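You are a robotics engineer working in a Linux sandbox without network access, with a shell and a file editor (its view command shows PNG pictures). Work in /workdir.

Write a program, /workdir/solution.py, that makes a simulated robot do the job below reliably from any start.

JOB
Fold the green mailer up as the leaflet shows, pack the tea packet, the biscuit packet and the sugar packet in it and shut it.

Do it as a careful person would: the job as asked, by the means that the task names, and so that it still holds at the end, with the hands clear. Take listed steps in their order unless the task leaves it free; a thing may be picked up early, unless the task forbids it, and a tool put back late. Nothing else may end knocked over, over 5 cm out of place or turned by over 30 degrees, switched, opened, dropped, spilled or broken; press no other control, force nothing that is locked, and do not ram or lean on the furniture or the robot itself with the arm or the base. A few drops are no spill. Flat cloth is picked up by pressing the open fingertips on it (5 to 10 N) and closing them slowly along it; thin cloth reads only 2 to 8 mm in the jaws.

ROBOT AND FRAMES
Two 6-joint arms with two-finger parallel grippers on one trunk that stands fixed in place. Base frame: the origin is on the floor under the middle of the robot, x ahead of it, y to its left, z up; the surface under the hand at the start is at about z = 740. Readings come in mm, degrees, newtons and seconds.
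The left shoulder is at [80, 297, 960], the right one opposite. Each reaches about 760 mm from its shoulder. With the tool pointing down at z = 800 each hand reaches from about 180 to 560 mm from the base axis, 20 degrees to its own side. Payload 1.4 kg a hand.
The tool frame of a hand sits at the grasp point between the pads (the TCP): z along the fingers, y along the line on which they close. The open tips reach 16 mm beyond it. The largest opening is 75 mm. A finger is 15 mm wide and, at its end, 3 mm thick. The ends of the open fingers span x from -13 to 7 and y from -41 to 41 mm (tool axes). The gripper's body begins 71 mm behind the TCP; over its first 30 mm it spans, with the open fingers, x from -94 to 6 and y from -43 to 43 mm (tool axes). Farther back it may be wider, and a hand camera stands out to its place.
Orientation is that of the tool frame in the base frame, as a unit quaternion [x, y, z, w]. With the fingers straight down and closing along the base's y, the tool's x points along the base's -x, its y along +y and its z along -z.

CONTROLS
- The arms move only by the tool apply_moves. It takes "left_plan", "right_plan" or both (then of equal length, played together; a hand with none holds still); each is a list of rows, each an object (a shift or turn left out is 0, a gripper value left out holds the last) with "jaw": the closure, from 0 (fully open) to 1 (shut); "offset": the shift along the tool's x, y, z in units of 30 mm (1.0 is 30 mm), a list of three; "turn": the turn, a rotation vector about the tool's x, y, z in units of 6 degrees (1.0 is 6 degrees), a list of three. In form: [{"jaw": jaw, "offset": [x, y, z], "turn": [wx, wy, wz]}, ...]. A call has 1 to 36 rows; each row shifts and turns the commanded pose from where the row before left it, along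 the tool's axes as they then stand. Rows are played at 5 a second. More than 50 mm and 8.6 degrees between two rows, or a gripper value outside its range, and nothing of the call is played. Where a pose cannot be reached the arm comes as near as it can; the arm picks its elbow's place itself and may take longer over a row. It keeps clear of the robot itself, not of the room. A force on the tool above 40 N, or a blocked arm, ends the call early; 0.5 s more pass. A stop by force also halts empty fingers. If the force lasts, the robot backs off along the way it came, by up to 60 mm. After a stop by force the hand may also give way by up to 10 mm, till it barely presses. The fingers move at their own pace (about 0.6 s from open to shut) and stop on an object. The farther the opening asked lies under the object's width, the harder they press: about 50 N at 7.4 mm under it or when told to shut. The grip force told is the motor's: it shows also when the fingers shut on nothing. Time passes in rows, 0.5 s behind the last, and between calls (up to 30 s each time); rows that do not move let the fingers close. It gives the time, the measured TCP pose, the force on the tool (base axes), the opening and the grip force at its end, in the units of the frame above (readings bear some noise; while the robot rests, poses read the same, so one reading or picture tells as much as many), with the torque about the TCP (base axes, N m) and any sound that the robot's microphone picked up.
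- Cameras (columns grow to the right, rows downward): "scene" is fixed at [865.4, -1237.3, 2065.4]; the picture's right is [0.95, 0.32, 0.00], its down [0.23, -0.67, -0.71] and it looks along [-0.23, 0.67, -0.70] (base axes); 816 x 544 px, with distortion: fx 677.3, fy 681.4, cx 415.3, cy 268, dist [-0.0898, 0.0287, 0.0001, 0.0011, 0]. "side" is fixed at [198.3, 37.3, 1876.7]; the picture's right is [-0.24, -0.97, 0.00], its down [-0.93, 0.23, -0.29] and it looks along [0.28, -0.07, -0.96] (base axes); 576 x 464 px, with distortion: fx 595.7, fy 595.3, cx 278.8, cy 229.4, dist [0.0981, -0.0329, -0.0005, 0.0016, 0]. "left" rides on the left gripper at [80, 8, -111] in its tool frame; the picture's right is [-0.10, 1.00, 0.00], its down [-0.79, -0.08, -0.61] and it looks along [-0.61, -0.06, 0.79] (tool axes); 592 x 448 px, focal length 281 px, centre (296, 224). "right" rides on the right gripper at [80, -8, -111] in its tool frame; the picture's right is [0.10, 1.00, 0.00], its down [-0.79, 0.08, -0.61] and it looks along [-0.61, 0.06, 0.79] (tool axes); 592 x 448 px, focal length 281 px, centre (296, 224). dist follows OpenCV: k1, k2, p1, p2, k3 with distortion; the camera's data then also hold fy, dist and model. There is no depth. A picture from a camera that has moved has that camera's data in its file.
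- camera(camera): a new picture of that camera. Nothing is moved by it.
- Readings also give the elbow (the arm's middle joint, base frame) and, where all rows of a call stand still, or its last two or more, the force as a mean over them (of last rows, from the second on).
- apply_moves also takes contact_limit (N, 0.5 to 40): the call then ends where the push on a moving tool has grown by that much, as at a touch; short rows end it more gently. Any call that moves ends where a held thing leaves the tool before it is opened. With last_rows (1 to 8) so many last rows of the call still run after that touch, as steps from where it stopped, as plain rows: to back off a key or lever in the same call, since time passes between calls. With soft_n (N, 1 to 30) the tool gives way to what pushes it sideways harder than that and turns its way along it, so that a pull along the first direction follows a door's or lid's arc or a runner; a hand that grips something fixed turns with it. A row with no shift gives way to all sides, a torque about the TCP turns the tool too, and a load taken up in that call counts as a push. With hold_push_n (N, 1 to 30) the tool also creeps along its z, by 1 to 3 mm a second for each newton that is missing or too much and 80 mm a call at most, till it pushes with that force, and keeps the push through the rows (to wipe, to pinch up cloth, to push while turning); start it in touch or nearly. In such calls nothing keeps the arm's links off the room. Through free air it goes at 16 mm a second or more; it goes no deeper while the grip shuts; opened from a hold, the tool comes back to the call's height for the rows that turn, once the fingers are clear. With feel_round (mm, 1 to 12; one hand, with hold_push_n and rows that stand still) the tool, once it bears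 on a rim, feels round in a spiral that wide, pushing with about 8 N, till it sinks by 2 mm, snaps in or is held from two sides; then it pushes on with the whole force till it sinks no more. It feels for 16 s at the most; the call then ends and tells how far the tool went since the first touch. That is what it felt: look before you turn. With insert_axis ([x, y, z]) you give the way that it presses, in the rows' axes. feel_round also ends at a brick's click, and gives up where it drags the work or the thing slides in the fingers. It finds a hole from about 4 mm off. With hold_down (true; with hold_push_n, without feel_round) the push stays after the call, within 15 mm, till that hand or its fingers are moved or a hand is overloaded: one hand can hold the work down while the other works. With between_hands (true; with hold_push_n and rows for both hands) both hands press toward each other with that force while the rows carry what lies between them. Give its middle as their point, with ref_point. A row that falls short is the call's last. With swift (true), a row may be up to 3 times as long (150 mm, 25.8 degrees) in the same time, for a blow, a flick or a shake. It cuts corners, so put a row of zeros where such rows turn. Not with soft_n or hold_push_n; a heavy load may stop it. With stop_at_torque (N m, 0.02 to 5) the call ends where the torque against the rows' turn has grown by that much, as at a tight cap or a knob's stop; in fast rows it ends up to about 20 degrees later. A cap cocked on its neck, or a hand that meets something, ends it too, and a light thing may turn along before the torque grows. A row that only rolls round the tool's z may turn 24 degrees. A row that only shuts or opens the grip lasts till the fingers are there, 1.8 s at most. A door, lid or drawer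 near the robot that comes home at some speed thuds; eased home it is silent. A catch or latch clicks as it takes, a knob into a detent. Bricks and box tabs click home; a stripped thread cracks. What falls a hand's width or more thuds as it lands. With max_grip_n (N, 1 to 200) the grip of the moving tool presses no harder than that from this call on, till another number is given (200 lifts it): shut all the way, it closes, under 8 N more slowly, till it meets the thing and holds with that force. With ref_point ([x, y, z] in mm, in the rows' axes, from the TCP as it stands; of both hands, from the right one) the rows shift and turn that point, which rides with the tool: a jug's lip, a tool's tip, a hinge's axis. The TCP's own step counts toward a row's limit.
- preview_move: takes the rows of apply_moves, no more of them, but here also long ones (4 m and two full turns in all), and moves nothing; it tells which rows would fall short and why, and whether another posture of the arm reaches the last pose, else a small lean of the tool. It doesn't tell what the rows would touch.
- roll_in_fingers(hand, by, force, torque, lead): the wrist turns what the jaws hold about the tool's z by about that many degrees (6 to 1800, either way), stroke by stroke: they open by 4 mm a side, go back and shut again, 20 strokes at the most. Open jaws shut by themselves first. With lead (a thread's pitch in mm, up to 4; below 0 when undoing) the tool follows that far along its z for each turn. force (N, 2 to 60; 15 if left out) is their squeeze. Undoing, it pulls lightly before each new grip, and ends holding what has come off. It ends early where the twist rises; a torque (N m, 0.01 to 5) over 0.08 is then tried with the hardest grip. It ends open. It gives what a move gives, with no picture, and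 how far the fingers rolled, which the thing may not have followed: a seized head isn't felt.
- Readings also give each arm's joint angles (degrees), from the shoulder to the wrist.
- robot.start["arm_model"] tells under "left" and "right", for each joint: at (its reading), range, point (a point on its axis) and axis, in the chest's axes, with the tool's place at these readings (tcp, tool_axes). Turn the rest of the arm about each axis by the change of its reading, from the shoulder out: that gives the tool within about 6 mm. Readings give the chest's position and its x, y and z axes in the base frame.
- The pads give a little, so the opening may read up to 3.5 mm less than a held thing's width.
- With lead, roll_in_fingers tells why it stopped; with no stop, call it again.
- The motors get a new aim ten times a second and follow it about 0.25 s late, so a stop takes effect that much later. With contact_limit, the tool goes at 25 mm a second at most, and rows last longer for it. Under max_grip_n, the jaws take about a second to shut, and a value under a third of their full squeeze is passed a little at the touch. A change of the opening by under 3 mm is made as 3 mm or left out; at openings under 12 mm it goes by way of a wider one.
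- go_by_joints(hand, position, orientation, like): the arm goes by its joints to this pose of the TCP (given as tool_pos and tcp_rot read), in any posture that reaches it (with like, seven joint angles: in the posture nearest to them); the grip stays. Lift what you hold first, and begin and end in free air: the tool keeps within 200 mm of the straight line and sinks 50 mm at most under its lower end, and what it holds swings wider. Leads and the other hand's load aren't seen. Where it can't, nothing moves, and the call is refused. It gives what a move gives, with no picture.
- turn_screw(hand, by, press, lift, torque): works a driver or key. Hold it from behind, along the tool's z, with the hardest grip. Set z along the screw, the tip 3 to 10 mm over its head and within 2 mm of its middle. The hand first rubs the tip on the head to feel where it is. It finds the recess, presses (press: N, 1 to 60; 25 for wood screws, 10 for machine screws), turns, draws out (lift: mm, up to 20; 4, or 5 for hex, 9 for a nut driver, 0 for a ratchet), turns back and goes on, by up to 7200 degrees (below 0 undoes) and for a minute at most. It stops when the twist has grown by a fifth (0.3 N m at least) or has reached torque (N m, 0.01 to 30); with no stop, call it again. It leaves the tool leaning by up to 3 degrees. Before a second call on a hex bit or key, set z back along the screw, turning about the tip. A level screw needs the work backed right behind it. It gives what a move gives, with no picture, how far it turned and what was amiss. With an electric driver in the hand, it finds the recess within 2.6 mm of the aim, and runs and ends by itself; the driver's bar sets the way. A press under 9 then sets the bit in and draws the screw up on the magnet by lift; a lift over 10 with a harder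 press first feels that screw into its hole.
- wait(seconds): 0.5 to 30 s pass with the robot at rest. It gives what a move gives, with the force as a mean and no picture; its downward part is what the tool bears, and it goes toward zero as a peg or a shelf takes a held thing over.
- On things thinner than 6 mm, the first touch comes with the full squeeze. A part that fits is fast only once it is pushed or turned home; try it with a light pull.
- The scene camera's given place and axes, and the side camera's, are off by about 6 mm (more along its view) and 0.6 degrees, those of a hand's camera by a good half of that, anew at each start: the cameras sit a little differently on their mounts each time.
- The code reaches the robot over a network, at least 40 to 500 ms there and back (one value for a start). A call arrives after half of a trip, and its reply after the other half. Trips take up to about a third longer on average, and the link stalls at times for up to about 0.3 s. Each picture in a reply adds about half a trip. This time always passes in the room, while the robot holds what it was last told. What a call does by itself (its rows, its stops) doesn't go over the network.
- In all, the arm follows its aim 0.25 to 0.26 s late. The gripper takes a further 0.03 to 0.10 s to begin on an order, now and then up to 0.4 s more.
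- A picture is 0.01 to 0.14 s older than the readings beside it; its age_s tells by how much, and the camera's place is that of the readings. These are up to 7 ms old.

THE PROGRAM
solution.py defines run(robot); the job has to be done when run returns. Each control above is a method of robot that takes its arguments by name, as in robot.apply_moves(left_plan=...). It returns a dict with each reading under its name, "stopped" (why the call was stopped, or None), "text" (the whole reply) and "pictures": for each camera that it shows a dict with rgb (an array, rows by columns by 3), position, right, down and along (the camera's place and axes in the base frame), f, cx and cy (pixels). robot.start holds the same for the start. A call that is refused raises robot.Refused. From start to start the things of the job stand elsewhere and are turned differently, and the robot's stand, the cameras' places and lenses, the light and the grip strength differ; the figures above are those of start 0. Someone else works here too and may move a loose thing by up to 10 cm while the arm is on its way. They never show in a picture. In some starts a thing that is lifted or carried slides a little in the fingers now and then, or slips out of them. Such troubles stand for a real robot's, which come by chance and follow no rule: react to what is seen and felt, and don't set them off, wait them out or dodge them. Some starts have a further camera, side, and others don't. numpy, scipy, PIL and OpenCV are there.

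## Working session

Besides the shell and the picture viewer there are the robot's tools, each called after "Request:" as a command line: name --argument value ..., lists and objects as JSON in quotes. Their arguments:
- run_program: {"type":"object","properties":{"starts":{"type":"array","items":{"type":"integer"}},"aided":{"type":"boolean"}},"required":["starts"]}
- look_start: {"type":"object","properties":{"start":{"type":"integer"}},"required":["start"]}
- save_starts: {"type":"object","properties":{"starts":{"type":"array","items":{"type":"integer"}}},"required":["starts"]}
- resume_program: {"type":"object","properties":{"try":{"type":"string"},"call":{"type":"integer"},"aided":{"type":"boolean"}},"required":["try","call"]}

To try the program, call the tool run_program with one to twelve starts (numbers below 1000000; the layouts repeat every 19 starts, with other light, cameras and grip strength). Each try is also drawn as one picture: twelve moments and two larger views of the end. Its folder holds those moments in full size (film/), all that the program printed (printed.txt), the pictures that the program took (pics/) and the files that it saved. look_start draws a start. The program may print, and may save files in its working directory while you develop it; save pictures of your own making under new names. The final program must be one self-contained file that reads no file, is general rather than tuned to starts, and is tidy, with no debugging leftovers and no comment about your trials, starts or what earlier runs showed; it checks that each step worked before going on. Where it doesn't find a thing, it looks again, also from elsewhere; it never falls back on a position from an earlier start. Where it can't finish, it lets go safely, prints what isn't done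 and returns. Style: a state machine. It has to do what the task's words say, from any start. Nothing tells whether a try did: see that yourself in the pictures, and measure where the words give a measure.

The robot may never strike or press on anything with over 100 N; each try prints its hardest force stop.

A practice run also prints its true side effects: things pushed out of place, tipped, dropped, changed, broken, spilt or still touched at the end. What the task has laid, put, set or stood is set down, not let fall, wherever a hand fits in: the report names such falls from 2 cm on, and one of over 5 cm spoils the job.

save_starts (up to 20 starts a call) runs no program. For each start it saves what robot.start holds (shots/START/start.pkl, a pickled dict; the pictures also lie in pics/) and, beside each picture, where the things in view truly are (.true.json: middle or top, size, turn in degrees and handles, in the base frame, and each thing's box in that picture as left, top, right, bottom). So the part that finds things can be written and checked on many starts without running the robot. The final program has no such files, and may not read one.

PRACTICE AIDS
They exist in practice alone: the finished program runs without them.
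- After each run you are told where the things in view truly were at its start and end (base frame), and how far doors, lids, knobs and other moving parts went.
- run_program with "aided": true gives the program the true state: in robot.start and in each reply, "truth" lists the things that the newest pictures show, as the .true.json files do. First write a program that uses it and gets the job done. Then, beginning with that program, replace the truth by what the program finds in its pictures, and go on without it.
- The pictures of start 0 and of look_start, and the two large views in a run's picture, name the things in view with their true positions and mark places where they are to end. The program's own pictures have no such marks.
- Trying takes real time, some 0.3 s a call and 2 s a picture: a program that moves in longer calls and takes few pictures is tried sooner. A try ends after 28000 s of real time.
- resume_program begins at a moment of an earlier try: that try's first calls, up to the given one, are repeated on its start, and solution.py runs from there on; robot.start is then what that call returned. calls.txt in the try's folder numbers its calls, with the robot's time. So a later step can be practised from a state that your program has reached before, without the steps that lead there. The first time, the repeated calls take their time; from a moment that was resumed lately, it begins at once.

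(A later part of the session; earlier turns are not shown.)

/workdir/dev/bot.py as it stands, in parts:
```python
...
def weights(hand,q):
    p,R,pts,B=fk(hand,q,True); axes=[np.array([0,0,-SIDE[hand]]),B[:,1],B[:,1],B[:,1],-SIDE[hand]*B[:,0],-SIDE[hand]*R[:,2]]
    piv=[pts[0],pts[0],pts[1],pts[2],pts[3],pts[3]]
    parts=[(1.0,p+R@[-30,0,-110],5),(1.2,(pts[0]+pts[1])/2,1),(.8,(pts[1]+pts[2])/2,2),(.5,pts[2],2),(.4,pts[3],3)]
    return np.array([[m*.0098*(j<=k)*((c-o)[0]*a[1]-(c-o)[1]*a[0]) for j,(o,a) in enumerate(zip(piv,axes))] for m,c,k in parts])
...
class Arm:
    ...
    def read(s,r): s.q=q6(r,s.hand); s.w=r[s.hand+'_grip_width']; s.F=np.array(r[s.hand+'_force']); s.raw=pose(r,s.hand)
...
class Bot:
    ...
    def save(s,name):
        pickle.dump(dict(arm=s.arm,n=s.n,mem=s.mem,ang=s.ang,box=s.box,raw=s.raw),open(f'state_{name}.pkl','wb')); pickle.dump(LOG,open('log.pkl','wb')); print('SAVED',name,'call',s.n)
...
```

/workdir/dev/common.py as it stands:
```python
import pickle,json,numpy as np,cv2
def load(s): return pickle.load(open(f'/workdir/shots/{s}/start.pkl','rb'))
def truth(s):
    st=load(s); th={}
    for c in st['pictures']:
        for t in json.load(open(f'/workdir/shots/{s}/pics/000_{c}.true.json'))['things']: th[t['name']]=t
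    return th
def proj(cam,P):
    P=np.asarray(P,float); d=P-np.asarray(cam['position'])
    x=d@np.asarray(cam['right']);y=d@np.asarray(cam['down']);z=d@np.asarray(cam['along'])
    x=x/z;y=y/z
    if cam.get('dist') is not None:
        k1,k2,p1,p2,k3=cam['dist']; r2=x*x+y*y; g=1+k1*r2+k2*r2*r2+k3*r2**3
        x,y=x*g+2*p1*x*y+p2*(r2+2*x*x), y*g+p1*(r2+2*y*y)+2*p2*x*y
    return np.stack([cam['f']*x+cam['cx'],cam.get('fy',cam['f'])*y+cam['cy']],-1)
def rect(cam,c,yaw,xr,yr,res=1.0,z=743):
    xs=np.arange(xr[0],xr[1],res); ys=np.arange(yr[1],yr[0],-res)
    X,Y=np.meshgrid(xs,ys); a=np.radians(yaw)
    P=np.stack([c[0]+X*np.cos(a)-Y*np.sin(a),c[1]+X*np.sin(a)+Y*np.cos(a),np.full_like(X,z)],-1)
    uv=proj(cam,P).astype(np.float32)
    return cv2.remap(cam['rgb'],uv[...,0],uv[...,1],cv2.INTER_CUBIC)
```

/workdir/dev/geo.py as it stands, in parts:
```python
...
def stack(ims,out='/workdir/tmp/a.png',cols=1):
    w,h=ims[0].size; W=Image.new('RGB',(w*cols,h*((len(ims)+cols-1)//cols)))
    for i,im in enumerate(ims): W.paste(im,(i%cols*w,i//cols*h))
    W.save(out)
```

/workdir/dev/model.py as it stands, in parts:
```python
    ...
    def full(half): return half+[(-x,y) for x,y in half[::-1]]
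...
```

View /workdir/tmp/a.png

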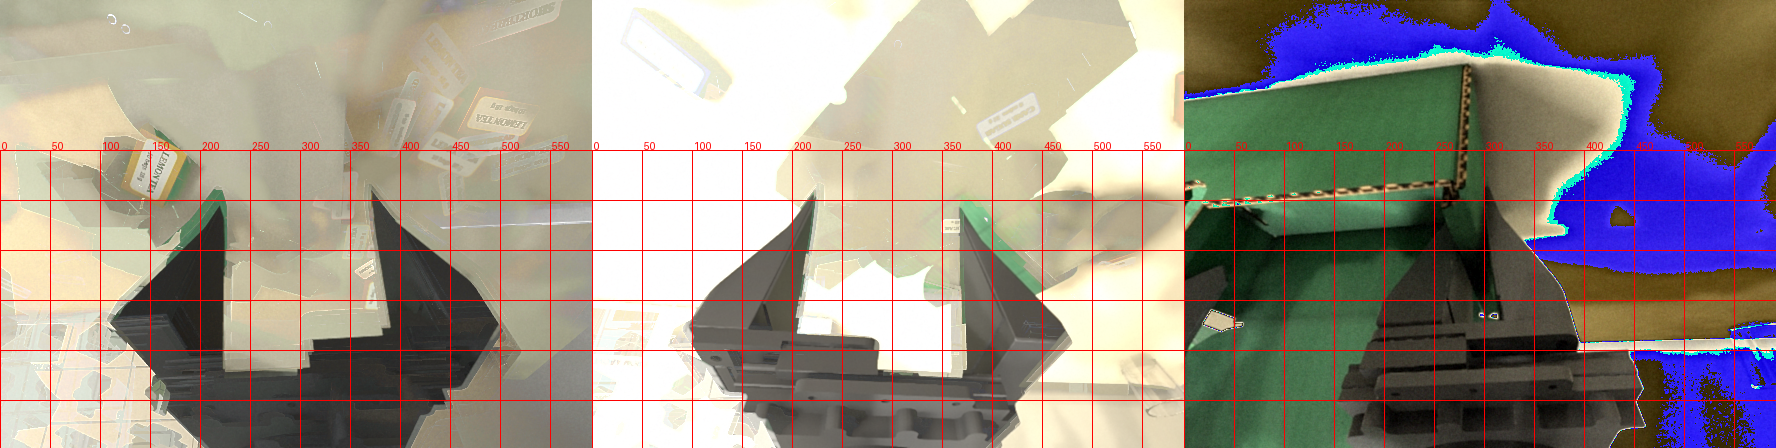

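```bash
cd /workdir; cat > src/a_base.py <<'E'
"""Folds the green mailer from its flat blank, packs the three packets in it and shuts it.

Units are mm, degrees and newtons. The mailer's own frame has its origin under the middle of the floor,
X to the right, Y toward the lid and Z up. Motions are written for the right hand and mirrored for the left.
"""
from collections import namedtuple

import cv2
import numpy as np
from scipy.optimize import least_squares
from scipy.spatial.transform import Rotation

L, R = HANDS = ('left', 'right')
OTHER = {L: R, R: L}
SIDE = {L: 1, R: -1}
TABLE = 740.0
NONE = np.zeros(3)
UP = np.array([0, 0, 1.0])


# ---------------------------------------------------------------- geometry

def cs(degrees):
    return np.cos(np.radians(degrees))


def sn(degrees):
    return np.sin(np.radians(degrees))


def norm(v):
    return np.linalg.norm(v, axis=-1)


def wrap(degrees, period=360):
    return (degrees + period / 2) % period - period / 2


def turned(vector):
    """The rotation matrix of a rotation vector in degrees."""
    return cv2.Rodrigues(np.radians(np.asarray(vector, float)))[0]


def turn_between(a, b):
    """The rotation vector, in a's axes and in degrees, that turns a into b."""
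    return np.degrees(Rotation.from_matrix(a.T @ b).as_rotvec())


def rx(degrees):
    return turned([degrees, 0, 0])


def ry(degrees):
    return turned([0, degrees, 0])


def rz(degrees):
    return turned([0, 0, degrees])


# ---------------------------------------------------------------- kinematics of an arm

UPPER_ARM, FOREARM, FOREARM_BEND, WRIST = 264.0, 252.3, 13.75, 73.9
WRIST_TO_TCP = np.array([44.0, 0, 166.4])
LOWEST = np.array([-148, -88, 2, -88, 2, -118.0])
HIGHEST = np.array([173, 118, 175, 88, 178, 118.0])
TIP = np.array([0.5, 0, 15.0])
GIVE = np.degrees(1 / np.array([80, 80, 80, 20, 17, 10.0]))  # degrees per N m, in the joints' servos
FLEX = np.array([0, 0, 0.05, 0.5, 0.3, 0.8])                 # degrees per N m, behind the encoders
STICK = np.array([0.38, 0.35, 0.3, 0.6, 0.65, 0.6])          # degrees by which friction holds a joint back
RUB = np.array([0.115, 0.115, 0.115, 0.4, 0.8, 0.8])         # the same per N m of load
DRAG = np.array([0, 0, 0, 0.6, 0.1, 0.3])                    # share of a row by which a moving joint trails

Chain = namedtuple('Chain', 'p R pivots axes')


def shoulder(hand):
    return np.array([60.0, 300.0 * SIDE[hand], 960.0])


def forward(hand, q):
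    """The TCP's pose, and a point on each joint's axis with that axis."""
    side = SIDE[hand]
    base = rz(-side * q[0])
    upper, fore, wrist = (base @ ry(a) for a in np.cumsum(q[1:4]))
    first = shoulder(hand) + base @ [20, 0, 0]
    elbow = first + upper @ [0, 0, UPPER_ARM]
    bend = elbow + fore @ [-FOREARM * sn(FOREARM_BEND), 0, FOREARM * cs(FOREARM_BEND)]
    centre = bend + wrist @ [0, 0, WRIST]
    axes = wrist @ rx(-side * (q[4] - 90)) @ rz(-side * q[5])
    return Chain(centre + axes @ WRIST_TO_TCP, axes, np.array([shoulder(hand), first, elbow, bend, centre, centre]),
                 np.array([-side * UP, base[:, 1], base[:, 1], base[:, 1], -side * wrist[:, 0], -side * axes[:, 2]]))


def inverse(hand, p, axes):
    """The joint angles for a TCP pose, and the degrees left to the nearest limit (below 0: out of reach)."""
    side = SIDE[hand]
    centre = p - axes @ WRIST_TO_TCP - shoulder(hand)
    bearing = np.degrees(np.arctan2(centre[1], centre[0]))
    local = rz(-bearing) @ axes
    pitch = np.degrees(np.arctan2(local[0, 2], local[2, 2])) % 360
    swing = -np.degrees(np.arcsin(np.clip(local[1, 2], -1, 1)))
    rest = (ry(pitch) @ rx(swing)).T @ local
    out, high = np.hypot(*centre[:2]) - 20 - WRIST * sn(pitch), centre[2] - WRIST * cs(pitch)
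    stretch = (out ** 2 + high ** 2 - UPPER_ARM ** 2 - FOREARM ** 2) / (2 * UPPER_ARM * FOREARM)
    elbow = np.degrees(np.arccos(np.clip(stretch, -1, 1)))
    lift = np.degrees(np.arctan2(out, high) - np.arctan2(FOREARM * sn(elbow), UPPER_ARM + FOREARM * cs(elbow)))
    q = np.array([-side * bearing, lift, elbow + FOREARM_BEND, pitch - lift - elbow - FOREARM_BEND,
                  90 - side * swing, -side * np.degrees(np.arctan2(rest[1, 0], rest[0, 0]))])
    return q, min((q - LOWEST).min(), (HIGHEST - q).min(), elbow - 15 - 100 * max(0, stretch - 1))


def moments(chain, point, force):
    """The torque (N m) about each joint of a force at a point."""
    return (np.cross(point - chain.pivots, force) * chain.axes).sum(1) / 1000


def hand_weight(chain):
    return moments(chain, chain.p + chain.R @ [-30, 0, -110], -9.8 * UP)


def arm_weight(chain):
    pivots = chain.pivots
    links = ((1.2, pivots[1:3].mean(0), 1), (0.8, pivots[2:4].mean(0), 2), (0.5, pivots[3], 2), (0.4, pivots[4], 3))
    return hand_weight(chain) + sum(moments(chain, centre, -9.8 * mass * UP) * (np.arange(6) <= last)
                                    for mass, centre, last in links)


def sag(hand, q):
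    return FLEX * hand_weight(forward(hand, q))


# ---------------------------------------------------------------- aims

Aim = namedtuple('Aim', 'p R w force')  # TCP pose, opening, and the force that the fingertips are to exert


def tool(tilt, azimuth, roll):
    """Tool axes: fingers down, rolled, leant toward -X by tilt, and that lean swung about Z."""
    return rz(azimuth) @ ry(tilt) @ rz(roll) @ np.diag([1.0, -1, -1])


def axes_of(attitude):
    return tool(*attitude) if np.ndim(attitude) == 1 else attitude


def fingertip(aim):
    return aim.p + aim.R @ TIP


def blend(a, b, share):
    axes = a.R @ turned(turn_between(a.R, b.R) * share)
    tip = fingertip(a) + (fingertip(b) - fingertip(a)) * share
    return Aim(tip - axes @ TIP, axes, a.w + (b.w - a.w) * share, a.force + (b.force - a.force) * share)


def raised(aim, height):
    return aim._replace(p=aim.p + height * UP, force=NONE)


def clearance(attitude, opening=0, finger=0, toward=-UP):
    """How far the fingers' ends stand out in a direction beyond the point that is aimed."""
    across = (0, 2 * finger) if finger and opening > 5 else (-opening / 2 - 2, opening / 2 + 2)
    return max(axes_of(attitude) @ ([x, y, 16] - TIP) @ toward for x in (-4.5, 6.5) for y in across)


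class Frame:
    """A place in the room. Its aims are mirrored in X for the left hand."""

    def __init__(self, origin, axes):
        self.origin, self.axes = np.array(origin, float), axes

    @property
    def yaw(self):
        return np.degrees(np.arctan2(self.axes[1, 0], self.axes[0, 0]))

    def to_room(self, xyz):
        return self.origin + np.asarray(xyz, float) @ self.axes.T

    def from_room(self, point):
        return (point - self.origin) @ self.axes

    def aim(self, hand, xyz, attitude, opening=0, force=NONE, finger=0):
        """Puts the point between the fingertips, or with finger (1 or -1) the tip of one finger, at xyz."""
        flip = -SIDE[hand]
        mirror = self.axes @ np.diag([flip, 1.0, 1])
        axes = mirror @ axes_of(attitude) @ np.diag([1.0, flip, 1])
        point = TIP + [0, flip * finger * opening / 2, 0]
        return Aim(self.origin + mirror @ xyz - axes @ point, axes, opening, mirror @ force)

    def tip_of(self, hand, aim, finger=0):
        flip = -SIDE[hand]
        return self.from_room(aim.p + aim.R @ (TIP + [0, flip * finger * aim.w / 2, 0])) * [flip, 1, 1]


def on_table(x, y, yaw):
    return Frame([x, y, TABLE], rz(yaw))


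ROOM = on_table(0, 0, -90)


# ---------------------------------------------------------------- the mailer and the packets

CARD = 3.0
Panel = namedtuple('Panel', 'parent pivot axis outline')


def cut_blank():
    """The panels as they lie in the flat blank, each with the crease that joins it to its parent."""
    def whole(half):
        return np.array(half + [(-x, y) for x, y in half[::-1]], float)

    panels = {
        'floor': Panel(None, None, None, whole([(93.3, -59), (93.3, 59)])),
        'front': Panel('floor', (0, -59), (-1, 0), whole([(90, -131), (90, -59)])),
        'back': Panel('floor', (0, 59), (1, 0), whole([(90, 59), (90, 132)])),
        'lid': Panel('back', (0, 132), (1, 0), whole([(82, 132), (82, 246.5)])),
        'tuck': Panel('lid', (0, 246.5), (1, 0),
                      whole([(77, 246.5), (77, 294), (75.5, 301.5), (71, 308), (64.5, 312.5), (57, 314)]))}
    sides = (
        ('outer', 'floor', [(93.3, -60), (166.5, -60), (166.5, 60), (93.3, 60)]),
        ('rim', 'outer', [(166.5, -56), (173, -56), (173, 56), (166.5, 56)]),
        ('inner', 'rim', [(173, -56), (245, -53.5), (245, 53.5), (173, 56)]),
        ('front ear', 'front', [(90, -129), (119.5, -128), (144, -114.5), (144, -68), (139, -63), (90, -62.5)]),
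        ('back ear', 'back', [(90, 62.5), (139, 63), (144, 68), (144, 114.5), (119.5, 128), (90, 129)]),
        ('wing', 'lid', [(82, 135), (92, 137), (101, 140.5), (112, 146.5), (122, 154), (131, 163.5), (146, 183),
                         (146, 217.5), (82, 240)]))
    for hand in HANDS:
        flip = -SIDE[hand]
        for name, parent, outline in sides:
            panels[f'{hand} {name}'] = Panel(parent if parent in panels else f'{hand} {parent}',
                                             (flip * outline[0][0], 0), (0, -flip),
                                             np.array(outline, float)[::flip] * [flip, 1])
    return panels


PANELS = cut_blank()
CREASES = list(PANELS)[1:]
PACKETS = {'tea': (92, 54, 17), 'biscuit': (88, 48, 16), 'sugar': (72, 38, 16)}


def fold(angles, box=Frame(NONE, np.eye(3))):
    """For each panel, the frame that takes its points from the flat blank to where these crease angles put them."""
    frames = {'floor': box}
    for name in CREASES:
        panel, angle = PANELS[name], angles.get(name, 0)
        frames[name] = parent = frames[panel.parent]
        if angle:
            turn, pivot = turned(angle * np.array([*panel.axis, 0])), np.array([*panel.pivot, CARD / 2])
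            frames[name] = Frame(parent.to_room(pivot - turn @ pivot), parent.axes @ turn)
    return frames
E
cat > src/b_vision.py <<'E'


# ---------------------------------------------------------------- pictures

LENS_AXES = np.array([[0.0975, 0.9952, 0], [-0.7870, 0.0771, -0.6122], [-0.6093, 0.0597, 0.7907]]).T
FINGER_SECTIONS = ((16, -4.5, 2), (-11, -28, 9), (-32, -48, 20), (-58, -92, 27))  # z, lowest x, thickness


def mount(hand):
    """The hand camera's nominal place and axes in the tool frame."""
    mirror = np.diag([1.0, -SIDE[hand], 1])
    return np.array([80.3, 8 * SIDE[hand], -111.4]), mirror @ LENS_AXES @ np.diag([-SIDE[hand], 1.0, 1])


def corners(xs, ys, zs):
    return np.array([(x, y, z) for x in xs for y in ys for z in zs], float)


def fill(image, points, value):
    hull = cv2.convexHull(np.round(np.clip(points, -5000, 5000) * 16).astype(np.int32))
    cv2.fillConvexPoly(image, hull, value, shift=4)


class View:
    """A picture with its colour maps and the camera's place."""

    def __init__(self, picture, hand=None, opening=0):
        self.picture, self.hand = picture, hand
        self.eye = np.array(picture['position'], float)
        self.axes = Rotation.from_matrix(np.array([picture[k] for k in ('right', 'down', 'along')]).T).as_matrix()
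        self.rgb = cv2.GaussianBlur(np.asarray(picture['rgb'], np.float32), (0, 0), 0.7)
        self.excess, self.total = self.rgb[..., 1] - self.rgb[..., 0], self.rgb.sum(2) + 20
        self.free = np.zeros(self.total.shape, np.uint8)
        self.free[2:-2, 2:-2] = 1
        if hand:
            place, axes = mount(hand)
            gripper = Frame(self.eye - self.axes @ axes.T @ place, self.axes @ axes.T)
            self.q = inverse(hand, gripper.origin, gripper.axes)[0]
            self.mask_gripper(gripper, opening)
        green = (self.excess > 0.06 * self.total) & (self.rgb[..., 1] > self.rgb[..., 2])
        self.votes = (np.where(green, 1, np.where(self.total > 170, -1, -0.3)) * self.free)[::2, ::2].astype(np.float32)

    def mask_gripper(self, gripper, opening):
        hidden = np.zeros_like(self.free)
        fill(hidden, self.project(gripper.to_room(corners((-94, 6), (-52, 52), (-58, -85)))), 1)
        for side in (1, -1):
            finger = [corners((x, 6.5), (side * opening / 2, side * (opening / 2 + thick)), (z,))
                      for z, x, thick in FINGER_SECTIONS]
            fill(hidden, self.project(gripper.to_room(np.vstack(finger))), 1)
        self.free[cv2.dilate(hidden, cv2.getStructuringElement(cv2.MORPH_ELLIPSE, (29, 29))) > 0] = 0

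    def correct(self, errors):
        """Places a hand camera, given its arm's six joint offsets and the shift and turn of its mount."""
        self.chain = forward(self.hand, self.q + errors[:6] + sag(self.hand, self.q))
        place, axes = mount(self.hand)
        self.eye = self.chain.p + self.chain.R @ (place + errors[6:9])
        self.axes = self.chain.R @ turned(errors[9:]) @ axes

    def project(self, points):
        local = (points - self.eye) @ self.axes
        xy = local[..., :2] / np.maximum(local[..., 2:], 1)
        if self.picture.get('dist') is not None:
            square = np.minimum((xy ** 2).sum(-1, keepdims=True), 1)
            xy = xy * (1 + self.picture['dist'][0] * square + self.picture['dist'][1] * square ** 2)
        f = self.picture['f']
        return xy * [f, self.picture.get('fy', f)] + [self.picture['cx'], self.picture['cy']]

    def at_height(self, pixel, z):
        """Where a pixel's ray meets a level plane."""
        ray = self.axes @ [*(pixel - [self.picture['cx'], self.picture['cy']]), self.picture['f']]
        return self.eye + ray * (z - self.eye[2]) / min(ray[2], -1e-3)

    @staticmethod
    def sample(image, pixels):
        pixels = pixels.astype(np.float32).reshape(len(pixels), -1, 2)
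        return cv2.remap(image, pixels[..., 0], pixels[..., 1], cv2.INTER_LINEAR) if len(pixels) else pixels[..., 0]


# ---------------------------------------------------------------- the mailer's edges in a picture

EDGE_STEP = 5.0


def edge_tables():
    """Points along all panels' outlines with their outward normals, and each panel's sides as half planes."""
    points, normals, owners = [], [], []
    planes = np.zeros((len(PANELS), 12, 3))
    planes[..., 2] = -1e3
    for index, panel in enumerate(PANELS.values()):
        for k, (a, b) in enumerate(zip(panel.outline, np.roll(panel.outline, -1, 0))):
            normal, count = np.array([b[1] - a[1], a[0] - b[0]]) / norm(b - a), max(1, round(norm(b - a) / EDGE_STEP))
            planes[index, k] = *normal, -normal @ a
            points += [[*(a + (b - a) * (i + 0.5) / count), 0] for i in range(count)]
            normals += [[*normal, 0]] * count
            owners += [index] * count
    beyond = np.array(points) + 0.3 * np.array(normals) + UP
    within = (planes @ beyond.T < 0).all(1)
    return np.array(points), np.array(normals), np.array(owners), np.where(within.any(0), within.argmax(0), -1), planes


def hangs_on(name, crease):
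    return name is not None and (name == crease or hangs_on(PANELS[name].parent, crease))


EDGE_POINT, EDGE_NORMAL, EDGE_OWNER, EDGE_NEIGHBOUR, PANEL_SIDES = edge_tables()
MOVED_BY = np.array([[hangs_on(name, crease) for crease in CREASES] for name in PANELS])
Edges = namedtuple('Edges', 'point pixel across owner clear size')


class Shape:
    """The mailer at a place with given crease angles."""

    def __init__(self, box, angles):
        self.frames = fold(angles, box)
        self.origins = np.array([frame.origin for frame in self.frames.values()])
        self.axes = np.array([frame.axes for frame in self.frames.values()])

    def crossings(self, eye, points, margin):
        """For each panel and point, where the ray to the point (at 1) crosses that panel."""
        start = ((eye - self.origins)[:, None] @ self.axes)
        ray = (points - eye) @ self.axes
        along = (CARD / 2 - start[..., 2]) / (ray[..., 2] + 1e-9)
        hit = start + along[..., None] * ray
        hit[..., 2] = 1
        return np.where((PANEL_SIDES @ hit.transpose(0, 2, 1) < margin).all(1) & (along > 0), along, np.inf)

    def edges(self, view):
        """The visible borders of the faces; clear ones have the room or a brown cut edge beside them."""
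        axes, origins = self.axes[EDGE_OWNER], self.origins[EDGE_OWNER]
        upper = ((view.eye - origins) * axes[..., 2]).sum(1) > CARD / 2
        point = origins + (axes @ (EDGE_POINT + np.outer(upper * CARD, UP))[..., None])[..., 0]
        outward = (axes @ EDGE_NORMAL[..., None])[..., 0]
        pixel = view.project(point)
        tangent = view.project(point + np.cross(axes[..., 2], outward)) - pixel
        across = tangent[:, ::-1] * [1, -1] / (norm(tangent)[:, None] + 1e-9)
        spread = ((view.project(point + outward) - pixel) * across).sum(1)
        across *= np.sign(spread)[:, None]
        cut_width = ((view.project(point - axes[..., 2] * np.where(upper, CARD, -CARD)[:, None]) - pixel) * across).sum(1)
        creased = EDGE_NEIGHBOUR >= 0
        level = creased & ((self.axes[EDGE_NEIGHBOUR, :, 2] * axes[..., 2]).sum(1) > cs(35))
        keep = np.flatnonzero(~level & (np.abs(spread) > 0.08) & (view.sample(view.free, pixel)[:, 0] > 0))
        pixel_out = (outward / np.maximum(np.abs(spread), 0.3)[:, None])[keep]
        ahead = self.crossings(view.eye, point[keep] - 2 * pixel_out, 1.5)
        beside = self.crossings(view.eye, point[keep] + 4.5 * pixel_out, 0.5)
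        ahead[EDGE_OWNER[keep], np.arange(len(keep))] = np.inf
        alone = np.isinf(beside).all(0)
        seen = (ahead.min(0) > 1) & (alone | creased[keep] | (beside.min(0) > 1.02) | (cut_width[keep] > 1))
        clear = (alone | (~creased & (cut_width > 1))[keep])[seen]
        keep = keep[seen]
        return Edges(point[keep], pixel[keep], across[keep], EDGE_OWNER[keep], clear, norm(tangent[keep]) * EDGE_STEP)

    def overlap(self, view):
        """Green pixels less other pixels within the silhouette."""
        mask = np.zeros(view.votes.shape, np.uint8)
        for name, frame in self.frames.items():
            outline = PANELS[name].outline
            fill(mask, view.project(frame.to_room(np.c_[outline, np.full(len(outline), CARD / 2)])) / 2, 1)
        return 4 * cv2.mean(view.votes, mask)[0] * cv2.countNonZero(mask)

    def support(self, view, reach):
        """Pixels of border that the picture confirms, less those that it denies."""
        edges = self.edges(view)
        strength = match(view, edges, reach)[1]
        return (edges.size * np.where(edges.clear, strength - 0.45, 0.6 * (strength - 0.35))).sum()


def match(view, edges, reach):
    """For each edge point, the offset (pixels) to the best border within reach and its strength from 0 to 1."""
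    steps = np.arange(-int(reach) - 4, int(reach) + 5.0)
    pixels = edges.pixel[:, None] + steps[:, None] * edges.across[:, None]
    excess, total = view.sample(view.excess, pixels), view.sample(view.total, pixels)

    def at(profile, shift):
        return profile[:, 3 + shift:len(steps) - 3 + shift]

    chroma = excess / np.maximum(total, 1)
    inner = np.maximum(at(chroma, -2), at(chroma, -3))
    outer = np.minimum.reduce([at(chroma, k) for k in (1, 2, 3)])
    fall = (at(excess, -1) - at(excess, 1)) / np.maximum(at(excess, -3), 10) * (outer < 0.6 * inner)
    shade = np.abs(np.log(np.maximum(at(total, 1), 1) / np.maximum(at(total, -1), 1))) * (outer > 0.05)
    response = np.maximum(fall / 0.45, shade / 0.16 * ~edges.clear[:, None]) * (inner > 0.065)
    before, here, after = response[:, :-2], response[:, 1:-1], response[:, 2:]
    offsets = steps[4:-4] + 0.5 * (before - after) / np.minimum(before - 2 * here + after, -1e-6)
    strength = np.minimum(here, 1) * (here >= before) * (here >= after) * (view.sample(view.free, pixels)[:, 4:-4] > 0)
    strength *= np.exp(-0.5 * (np.clip(offsets, -99, 99) / reach) ** 2)
    best = np.arange(len(strength)), strength.argmax(1)
    return np.clip(offsets[best], -reach - 1, reach + 1), strength[best]


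# ---------------------------------------------------------------- estimating the mailer's state and the arms' errors

ARM_SPREAD = np.array([1.0, 1, 1, 1.5, 1.5, 1.5, 4, 4, 4, 0.5, 0.5, 0.5])  # joint offsets, mount shift, mount turn
POSTURE_SPREAD = np.array([0.06, 0.08, 0.08, 0.2, 0.2, 0.2])             # joint errors that differ for each picture
EDGE_NOISE = 1.6


def twists(pivots, axes):
    """Per degree about each axis, the velocity of the point at the origin and the angular velocity."""
    spin = np.radians(axes)
    return np.hstack([np.cross(pivots, spin), spin])


def shifts(axes):
    return np.hstack([axes, np.zeros_like(axes)])


class Tracker:
    """What is known of the mailer's place and creases, and of the errors in the arms and their cameras."""

    def __init__(self):
        self.errors = np.zeros((2, 12))
        self.knowledge = np.diag(np.tile(ARM_SPREAD, 2) ** -2.0)
        self.box = None
        self.angles = dict.fromkeys(CREASES, 0.0)
        self.doubt = dict.fromkeys(CREASES, 0.0)
        self.confirmed = 0.0

    def place(self, view):
        if view.hand:
            view.correct(self.errors[HANDS.index(view.hand)])
        return view

    def search(self, views, starts, step):
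        """Slides and turns the mailer from each starting place till its silhouette covers the most green."""
        def climb(box, step):
            def score(frame):
                shape = Shape(frame, self.angles)
                return sum(shape.overlap(view) for view in views)

            best = score(box)
            while step > 2:
                middle = box.to_room([0, 40, 0])
                trials = [Frame(middle + shift + rz(turn) @ (box.origin - middle), rz(turn) @ box.axes)
                          for shift, turn in (((s * step * x, s * step * y, 0), s * step * t / 3)
                                              for x, y, t in np.eye(3) for s in (1, -1))]
                scores = [score(trial) for trial in trials]
                if max(scores) > best:
                    best, box = max(scores), trials[int(np.argmax(scores))]
                else:
                    step /= 2
            return best, box

        self.box = max((climb(box, step) for box in starts), key=lambda result: result[0])[1]

    def refine(self, views, reaches, spreads, tipping=0.15):
        """Fits the model's edges to the pictures. Gives the arms' errors and what is then known of them."""
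        creases = slice(30, 30 + len(CREASES))
        spread = np.concatenate([np.ones(24), [30, 30, 0.4, tipping, tipping, 10],
                                 [spreads.get(name, 0.3) for name in CREASES], np.tile(POSTURE_SPREAD, len(views))])
        prior = np.diag(spread ** -2.0)
        prior[:24, :24] = self.knowledge
        x = np.zeros(len(spread))
        level, angles = on_table(*self.box.origin[:2], self.box.yaw), np.array(list(self.angles.values()))
        for reach in reaches:
            shape = Shape(Frame(level.origin + x[24:27], turned(x[27:30]) @ level.axes),
                          dict(zip(CREASES, angles + x[creases])))
            normal, gradient, found, expected = prior.copy(), -prior @ x, 0, 1e-9
            for k, view in enumerate(views):
                own = slice(creases.stop + 6 * k, creases.stop + 6 * k + 6)
                arm = slice(12 * HANDS.index(view.hand), 12 * HANDS.index(view.hand) + 12)
                view.correct(self.errors.ravel()[arm] + x[arm] + np.r_[x[own], np.zeros(6)])
                edges = shape.edges(view)
                offset, strength = match(view, edges, reach)
                rows = np.zeros((len(offset), len(x)))
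                rows[:, arm], rows[:, 24:creases.stop] = self.sensitivity(view, shape, edges)
                rows[:, own] = rows[:, arm][:, :6]
                weight = (strength > 0.35) * strength * np.where(edges.clear, 1, 0.35) / EDGE_NOISE ** 2
                weight /= 1 + (offset / (0.4 * reach)) ** 2
                normal += rows.T @ (rows * weight[:, None])
                gradient += rows.T @ (weight * offset)
                found += (edges.clear & (strength > 0.5)).sum()
                expected += edges.clear.sum()
            covariance = np.linalg.inv(normal)
            x += covariance @ gradient
        self.box = Frame(level.origin + x[24:27], turned(x[27:30]) @ level.axes)
        self.angles = dict(zip(CREASES, angles + x[creases]))
        self.doubt = dict(zip(CREASES, np.sqrt(np.diag(covariance))[creases]))
        self.confirmed = found / max(expected, 40)
        return self.errors + x[:24].reshape(2, 12), np.linalg.inv(covariance[:24, :24])

    @staticmethod
    def sensitivity(view, shape, edges):
        """How far each edge point moves across its edge per unit of each arm error and each mailer variable."""
        slope = np.stack([((view.project(edges.point + 0.1 * axis) - edges.pixel) * edges.across).sum(1) / 0.1
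                          for axis in np.eye(3)], 1)
        wrench = np.hstack([slope, np.cross(edges.point, slope)])
        chain, frames = view.chain, [shape.frames[name] for name in CREASES]
        arm = np.vstack([twists(chain.pivots, chain.axes), shifts(chain.R.T), twists(view.eye, chain.R.T)])
        body = np.vstack([shifts(np.eye(3)), twists(shape.origins[0], np.eye(3))])
        hinges = twists([frame.to_room([*PANELS[name].pivot, CARD / 2]) for name, frame in zip(CREASES, frames)],
                        [frame.axes @ [*PANELS[name].axis, 0] for name, frame in zip(CREASES, frames)])
        return -wrench @ arm.T, np.hstack([wrench @ body.T, wrench @ hinges.T * MOVED_BY[edges.owner]])

    def find_blank(self, views):
        """Looks for the flat blank anywhere on the table. Tells whether its outline was found."""
        points = np.array([view.at_height(2.0 * pixel[::-1], TABLE) for view in views
                           for pixel in np.argwhere(view.votes > 0)[::23]]).reshape(-1, 3)
        points = points[(np.abs(points[:, :2] - [420, 0]) < [330, 450]).all(1)]
        if len(points) < 30:
            return False
        middle = np.median(points, 0)
        self.search(views, [Frame(middle - rz(yaw) @ [0, 70, 0], rz(yaw)) for yaw in range(0, 360, 45)], 40)
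        return True

    def calibrate(self, views):
        """Learns the arms' errors from pictures of the flat blank."""
        self.errors, self.knowledge = self.refine(views, (30, 22, 16, 12, 8, 6, 4, 3, 2, 2), {})


# ---------------------------------------------------------------- finding packets

HUES = {'tea': 47, 'biscuit': 3, 'sugar': 219}
Packet = namedtuple('Packet', 'centre yaw misfit')


def packet_corners(name, centre, yaw):
    half = np.array(PACKETS[name]) / 2
    return corners(*zip(-half, half)) @ rz(yaw).T + centre


def coloured(view, name):
    hue, saturation, value = cv2.split(cv2.cvtColor(view.rgb / 255, cv2.COLOR_RGB2HSV))
    least = 0.6 if name == 'tea' else 0.45
    return ((np.abs(wrap(hue - HUES[name])) < 13) & (saturation > least) & (value > 0.1) & (view.free > 0)).astype(np.uint8)


def outside(hull_points, pixels):
    """Signed distance of pixels from the convex hull of some points."""
    hull = hull_points[cv2.convexHull(hull_points.astype(np.float32), returnPoints=False)[:, 0]]
    side = np.roll(hull, -1, 0) - hull
    normal = side[:, ::-1] * [1, -1] / (norm(side)[:, None] + 1e-9)
    return (pixels @ normal.T - (hull * normal).sum(1)).max(1)


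def find_packet(view, name, floor=TABLE):
    """The packet that lies flat at this height, from the outline of its coloured wrapper, or None."""
    mask = coloured(view, name)
    count, labels = cv2.connectedComponents(cv2.dilate(mask, np.ones((5, 5), np.uint8)))
    sizes = np.bincount(labels[mask > 0], minlength=count)
    z = floor + PACKETS[name][2] / 2
    found = []
    for label in np.argsort(-sizes)[:4]:
        if sizes[label] < 30:
            break
        blob = np.zeros_like(mask)
        fill(blob, np.argwhere((labels == label) & (mask > 0))[:, ::-1], 1)
        border = cv2.findContours(blob, cv2.RETR_EXTERNAL, cv2.CHAIN_APPROX_NONE)[0][0][:, 0].astype(float)
        start = view.at_height(border.mean(0), z)
        if not (100 < start[0] < 850 and abs(start[1]) < 700):
            continue
        border = border[view.sample(cv2.erode(view.free, np.ones((7, 7), np.uint8)), border)[:, 0] > 0]
        if len(border) < 20:
            continue

        def misfit(x):
            return outside(view.project(packet_corners(name, [*x[:2], z], x[2])), border) + 0.5

        best = min((least_squares(misfit, [*start[:2], yaw], loss='soft_l1', max_nfev=25) for yaw in (0, 45, 90, 135)),
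                   key=lambda result: result.cost)
        outline = view.project(packet_corners(name, [*best.x[:2], z], best.x[2]))
        area = cv2.contourArea(cv2.convexHull(outline.astype(np.float32)))
        error = np.abs(best.fun).mean() * norm(start - view.eye) / view.picture['f']
        if blob.sum() > 0.7 * area and error < 2.5:
            found.append(Packet(np.array([*best.x[:2], z]), best.x[2], error))
    return min(found, key=lambda packet: packet.misfit, default=None)
E
cat > dev/build.py <<'E'
import glob,sys
def text(): return ''.join(open(f).read() for f in sorted(glob.glob('/workdir/src/*.py')))
if __name__=='__main__':
    open('/workdir/dev/prog.py','w').write(text()); print(text().count('\n'),'lines')
E
python3 dev/build.py; cat > tmp/t1.py <<'E'
import sys,time,glob,pickle; sys.path.insert(0,'/workdir/dev')
from prog import *
import common,kin,bot
np.set_printoptions(precision=2,suppress=True,linewidth=200)
q=np.array([20,30,90,40,70,30.])
for h in HANDS:
    c=forward(h,q); p,Rm=kin.fk(h,q); print(abs(c.p-p).max(),abs(c.R-Rm).max(),inverse(h,c.p,c.R),sag(h,q)-bot.sag(h,q),arm_weight(c)-bot.weights(h,q).sum(0),moments(c,c.p+c.R@TIP,np.array([1,2,3.]))-kin.jac(h,q,TIP)[:3].T@[1,2,3])
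for s in range(19):
    st=common.load(s); th=common.truth(s); T=Tracker(); t0=time.time()
    V={k:T.place(View(p,k if k in HANDS else None,75)) for k,p in st['pictures'].items()}
    hv=[V[L],V[R]]; ok=T.find_blank(hv+[V['scene']]); t=th['green mailer']; e0=np.r_[(T.box.origin-t['centre'])[:2],wrap(T.box.yaw-t['yaw'])]; t1=time.time()
    T.calibrate(hv); e1=np.r_[(T.box.origin-t['centre'])[:2],wrap(T.box.yaw-t['yaw'])]
    o=''
    for n in PACKETS:
        t=th[n+' packet']; o+=' '+n[:3]
        for k,v in V.items():
            p=find_packet(v,n)
            if p: o+=f' {k[:2]}:{norm(p.centre[:2]-t["centre"][:2]):.0f}/{wrap(p.yaw-t["yaw"],180):.0f}/{p.misfit:.1f}'
    print(s,e0,e1,f'{T.confirmed:.2f} {t1-t0:.1f}s',o)
E
python3 tmp/t1.py
```

```text
617 lines
5.684341886080802e-14 3.3306690738754696e-16 (array([20., 30., 90., 40., 70., 30.]), np.float64(48.00000000000004)) [0. 0. 0. 0. 0. 0.] [0. 0. 0. 0. 0. 0.] [-0. -0. -0. -0. -0. -0.]
5.684341886080802e-14 3.3306690738754696e-16 (array([20., 30., 90., 40., 70., 30.]), np.float64(48.00000000000004)) [0. 0. 0. 0. 0. 0.] [0. 0. 0. 0. 0. 0.] [ 0.  0. -0. -0. -0. -0.]
0 [-4.15 -8.97 -3.  ] [-7.89  0.62 -0.86] 0.90 1.1s  tea le:3/-2/0.5 bis sc:57/1/2.1 ri:1/-2/1.8 sug
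1 [ 1.96 11.44 -0.5 ] [-9.83 -0.36  0.18] 0.90 1.1s  tea le:8/-1/0.6 si:6/-1/1.5 bis si:6/1/0.9 sug sc:10/-1/1.4
2 [-8.28 -5.59 -0.33] [ 5.42  2.74 -0.83] 0.91 1.1s  tea bis le:10/-0/0.4 sug sc:3/1/1.1
3 [10.35 -1.66 -0.33] [-8.32 -0.99 -0.87] 0.94 1.0s  tea ri:2/-0/1.4 le:3/-1/1.2 bis ri:3/-0/1.0 sug ri:9/-1/1.2
4 [-5.73 -3.51  0.17] [13.61  5.92 -0.08] 0.92 1.0s  tea le:16/-1/0.6 bis sc:7/-0/0.6 le:16/0/0.5 sug ri:13/-1/1.6
5 [-7.91  7.48 -0.67] [-5.66 -6.91 -3.22] 0.95 1.1s  tea ri:15/-3/2.2 si:8/-0/0.8 bis ri:8/-3/0.6 le:9/-3/0.6 sug
6 [ 6.79 -4.12  1.17] [-7.38  1.19  0.68] 0.91 1.0s  tea sc:22/1/1.3 le:10/1/0.4 bis si:5/0/1.0 sug ri:5/1/2.1
7 [-3.08 11.42 -0.67] [-8.09  1.9  -2.16] 0.99 1.1s  tea ri:4/-2/1.1 bis le:7/-2/0.5 si:6/0/1.1 sug sc:12/1/2.3
8 [ 3.7  -8.    0.33] [-11.28   5.09   1.57] 0.90 1.0s  tea le:22/1/0.8 bis sc:6/1/0.6 le:19/1/0.5 sug
9 [-0.81 15.21 -0.33] [ 0.74 -9.41 -4.73] 0.84 1.2s  tea si:3/1/0.8 bis si:4/-0/1.1 sug sc:15/-2/1.9
10 [17.11  5.23  1.67] [-0.58  1.13 -0.45] 0.95 1.1s  tea sc:2/-1/0.6 bis sc:1/-0/0.7 si:4/0/1.7 sug
11 [ 4.69 16.46 -3.33] [-7.65 -0.34 -0.02] 0.95 1.2s  tea sc:5/1/0.7 le:6/-0/0.6 bis ri:5/-0/0.7 sug
12 [ 0.13  8.79 -0.83] [-3.72  0.41  0.01] 0.90 1.0s  tea le:3/-0/0.7 si:11/-1/0.8 bis ri:3/0/1.0 le:1/0/0.7 sug
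13 [-7.55 -5.01  1.  ] [ 6.51 -0.71  1.11] 0.92 1.0s  tea le:3/1/0.7 si:8/-0/0.9 bis si:8/1/1.0 sug ri:16/2/1.8
14 [ 0.98 12.54 -0.5 ] [ -6.53 -13.25  -3.97] 0.93 1.1s  tea sc:18/-3/1.1 le:27/-4/0.5 si:15/0/0.9 bis ri:11/-4/0.7 le:13/-4/0.5 sug sc:12/-1/0.8
15 [-4.27  3.01  0.33] [ 2.74 -5.15 -2.  ] 0.94 1.1s  tea sc:10/3/2.0 ri:22/-2/2.1 bis sc:9/-1/0.7 sug sc:7/1/0.9
16 [  0.72 -11.23   2.17] [5.44 6.13 0.72] 0.94 0.9s  tea sc:8/0/1.0 le:9/1/0.8 bis sc:9/-0/0.7 si:5/-0/0.8 sug
17 [-7.35 -3.24  0.33] [ 4.03 -0.98 -0.18] 0.92 1.1s  tea ri:8/-0/0.9 si:4/-0/0.9 bis sc:13/-0/1.0 ri:8/-1/0.5 le:8/-0/0.8 sug ri:9/-0/2.1 si:6/-1/1.2
18 [ 6.17 -0.02  0.  ] [-6.55  1.56  0.11] 0.93 1.2s  tea sc:10/1/0.7 le:7/0/0.4 si:6/1/1.3 bis ri:8/-2/1.3 si:6/0/0.9 sug
```

```bash
cd /workdir; cat > tmp/t2.py <<'E'
import sys,time,glob,pickle,json; sys.path.insert(0,'/workdir/dev')
from prog import *
import common
from PIL import Image
np.set_printoptions(precision=2,suppress=True,linewidth=200)
tiles=[]
for n in PACKETS:
  row=[]
  for s in range(19):
    st=common.load(s)
    for k in HANDS:
        for t in json.load(open(f'/workdir/shots/{s}/pics/000_{k}.true.json'))['things']:
            if t['name']==n+' packet' and len(row)<12:
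                x0,y0,x1,y1=t['box']; cx,cy=(x0+x1)//2,(y0+y1)//2
                if not(50<cx<540 and 50<cy<200) : continue
                v=View(st['pictures'][k],k,75); im=st['pictures'][k]['rgb'][cy-48:cy+48,cx-48:cx+48]; m=coloured(v,n)[cy-48:cy+48,cx-48:cx+48]
                hsv=cv2.cvtColor(v.rgb/255,cv2.COLOR_RGB2HSV)[cy-48:cy+48,cx-48:cx+48]; 
                if m.any(): print(n,s,np.percentile(hsv[m>0],[5,50,95],axis=0).T.ravel())
                row.append(np.vstack([im,np.dstack([m*255]*3)]))
  tiles.append(np.hstack(row+[np.zeros_like(row[0])]*(12-len(row))))
Image.fromarray(np.vstack(tiles)).resize((12*144,3*288),Image.BICUBIC).save('tmp/a.png')
E
python3 tmp/t2.py
```

```text
tea 0 [45.62 47.36 48.95  0.63  0.76  0.85  0.32  0.55  0.75]
tea 1 [44.52 48.2  49.15  0.63  0.75  0.82  0.34  0.7   0.78]Traceback (most recent call last):
  File "/workdir/tmp/t2.py", line 14, in <module>
    x0,y0,x1,y1=t['box']; cx,cy=(x0+x1)//2,(y0+y1)//2
                ~^^^^^^^
KeyError: 'box'
```

View /workdir/tmp/a.png

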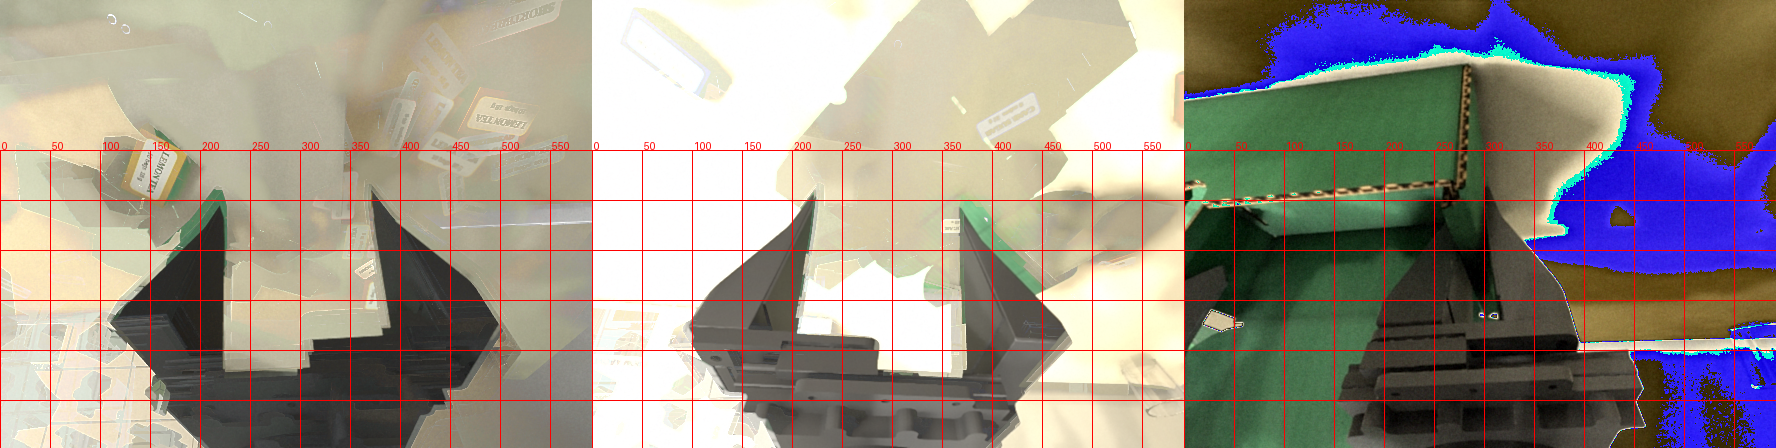

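```bash
cd /workdir; sed -i "s/if t\['name'\]==n+' packet' and/if t['name']==n+' packet' and 'box' in t and/; s/if m.any(): print/if m.any() and len(row)<4: print/" tmp/t2.py; python3 tmp/t2.py
```

```text
tea 0 [45.62 47.36 48.95  0.63  0.76  0.85  0.32  0.55  0.75]
tea 1 [44.52 48.2  49.15  0.63  0.75  0.82  0.34  0.7   0.78]
tea 3 [45.23 47.36 48.95  0.63  0.79  0.88  0.21  0.32  0.48]
tea 4 [45.61 47.56 48.77  0.63  0.78  0.88  0.48  0.65  0.68]
biscuit 2 [ 4.55  6.46 13.37  0.51  0.74  0.82  0.31  0.4   0.49]
biscuit 4 [ 4.69  6.66 13.78  0.49  0.74  0.8   0.24  0.42  0.51]
biscuit 5 [ 4.92  7.69 14.74  0.52  0.77  0.84  0.22  0.39  0.47]
biscuit 7 [ 3.93  5.76 11.22  0.5   0.73  0.83  0.29  0.46  0.53]
sugar 1 [218.71 220.08 221.69   0.46   0.58   0.66   0.32   0.58   0.64]
sugar 2 [215.99 216.94 217.52   0.48   0.61   0.68   0.31   0.63   0.68]
sugar 3 [216.91 217.74 218.6    0.47   0.63   0.72   0.27   0.65   0.7 ]
sugar 4 [218.65 219.88 221.77   0.46   0.55   0.66   0.5    0.56   0.6 ]
```

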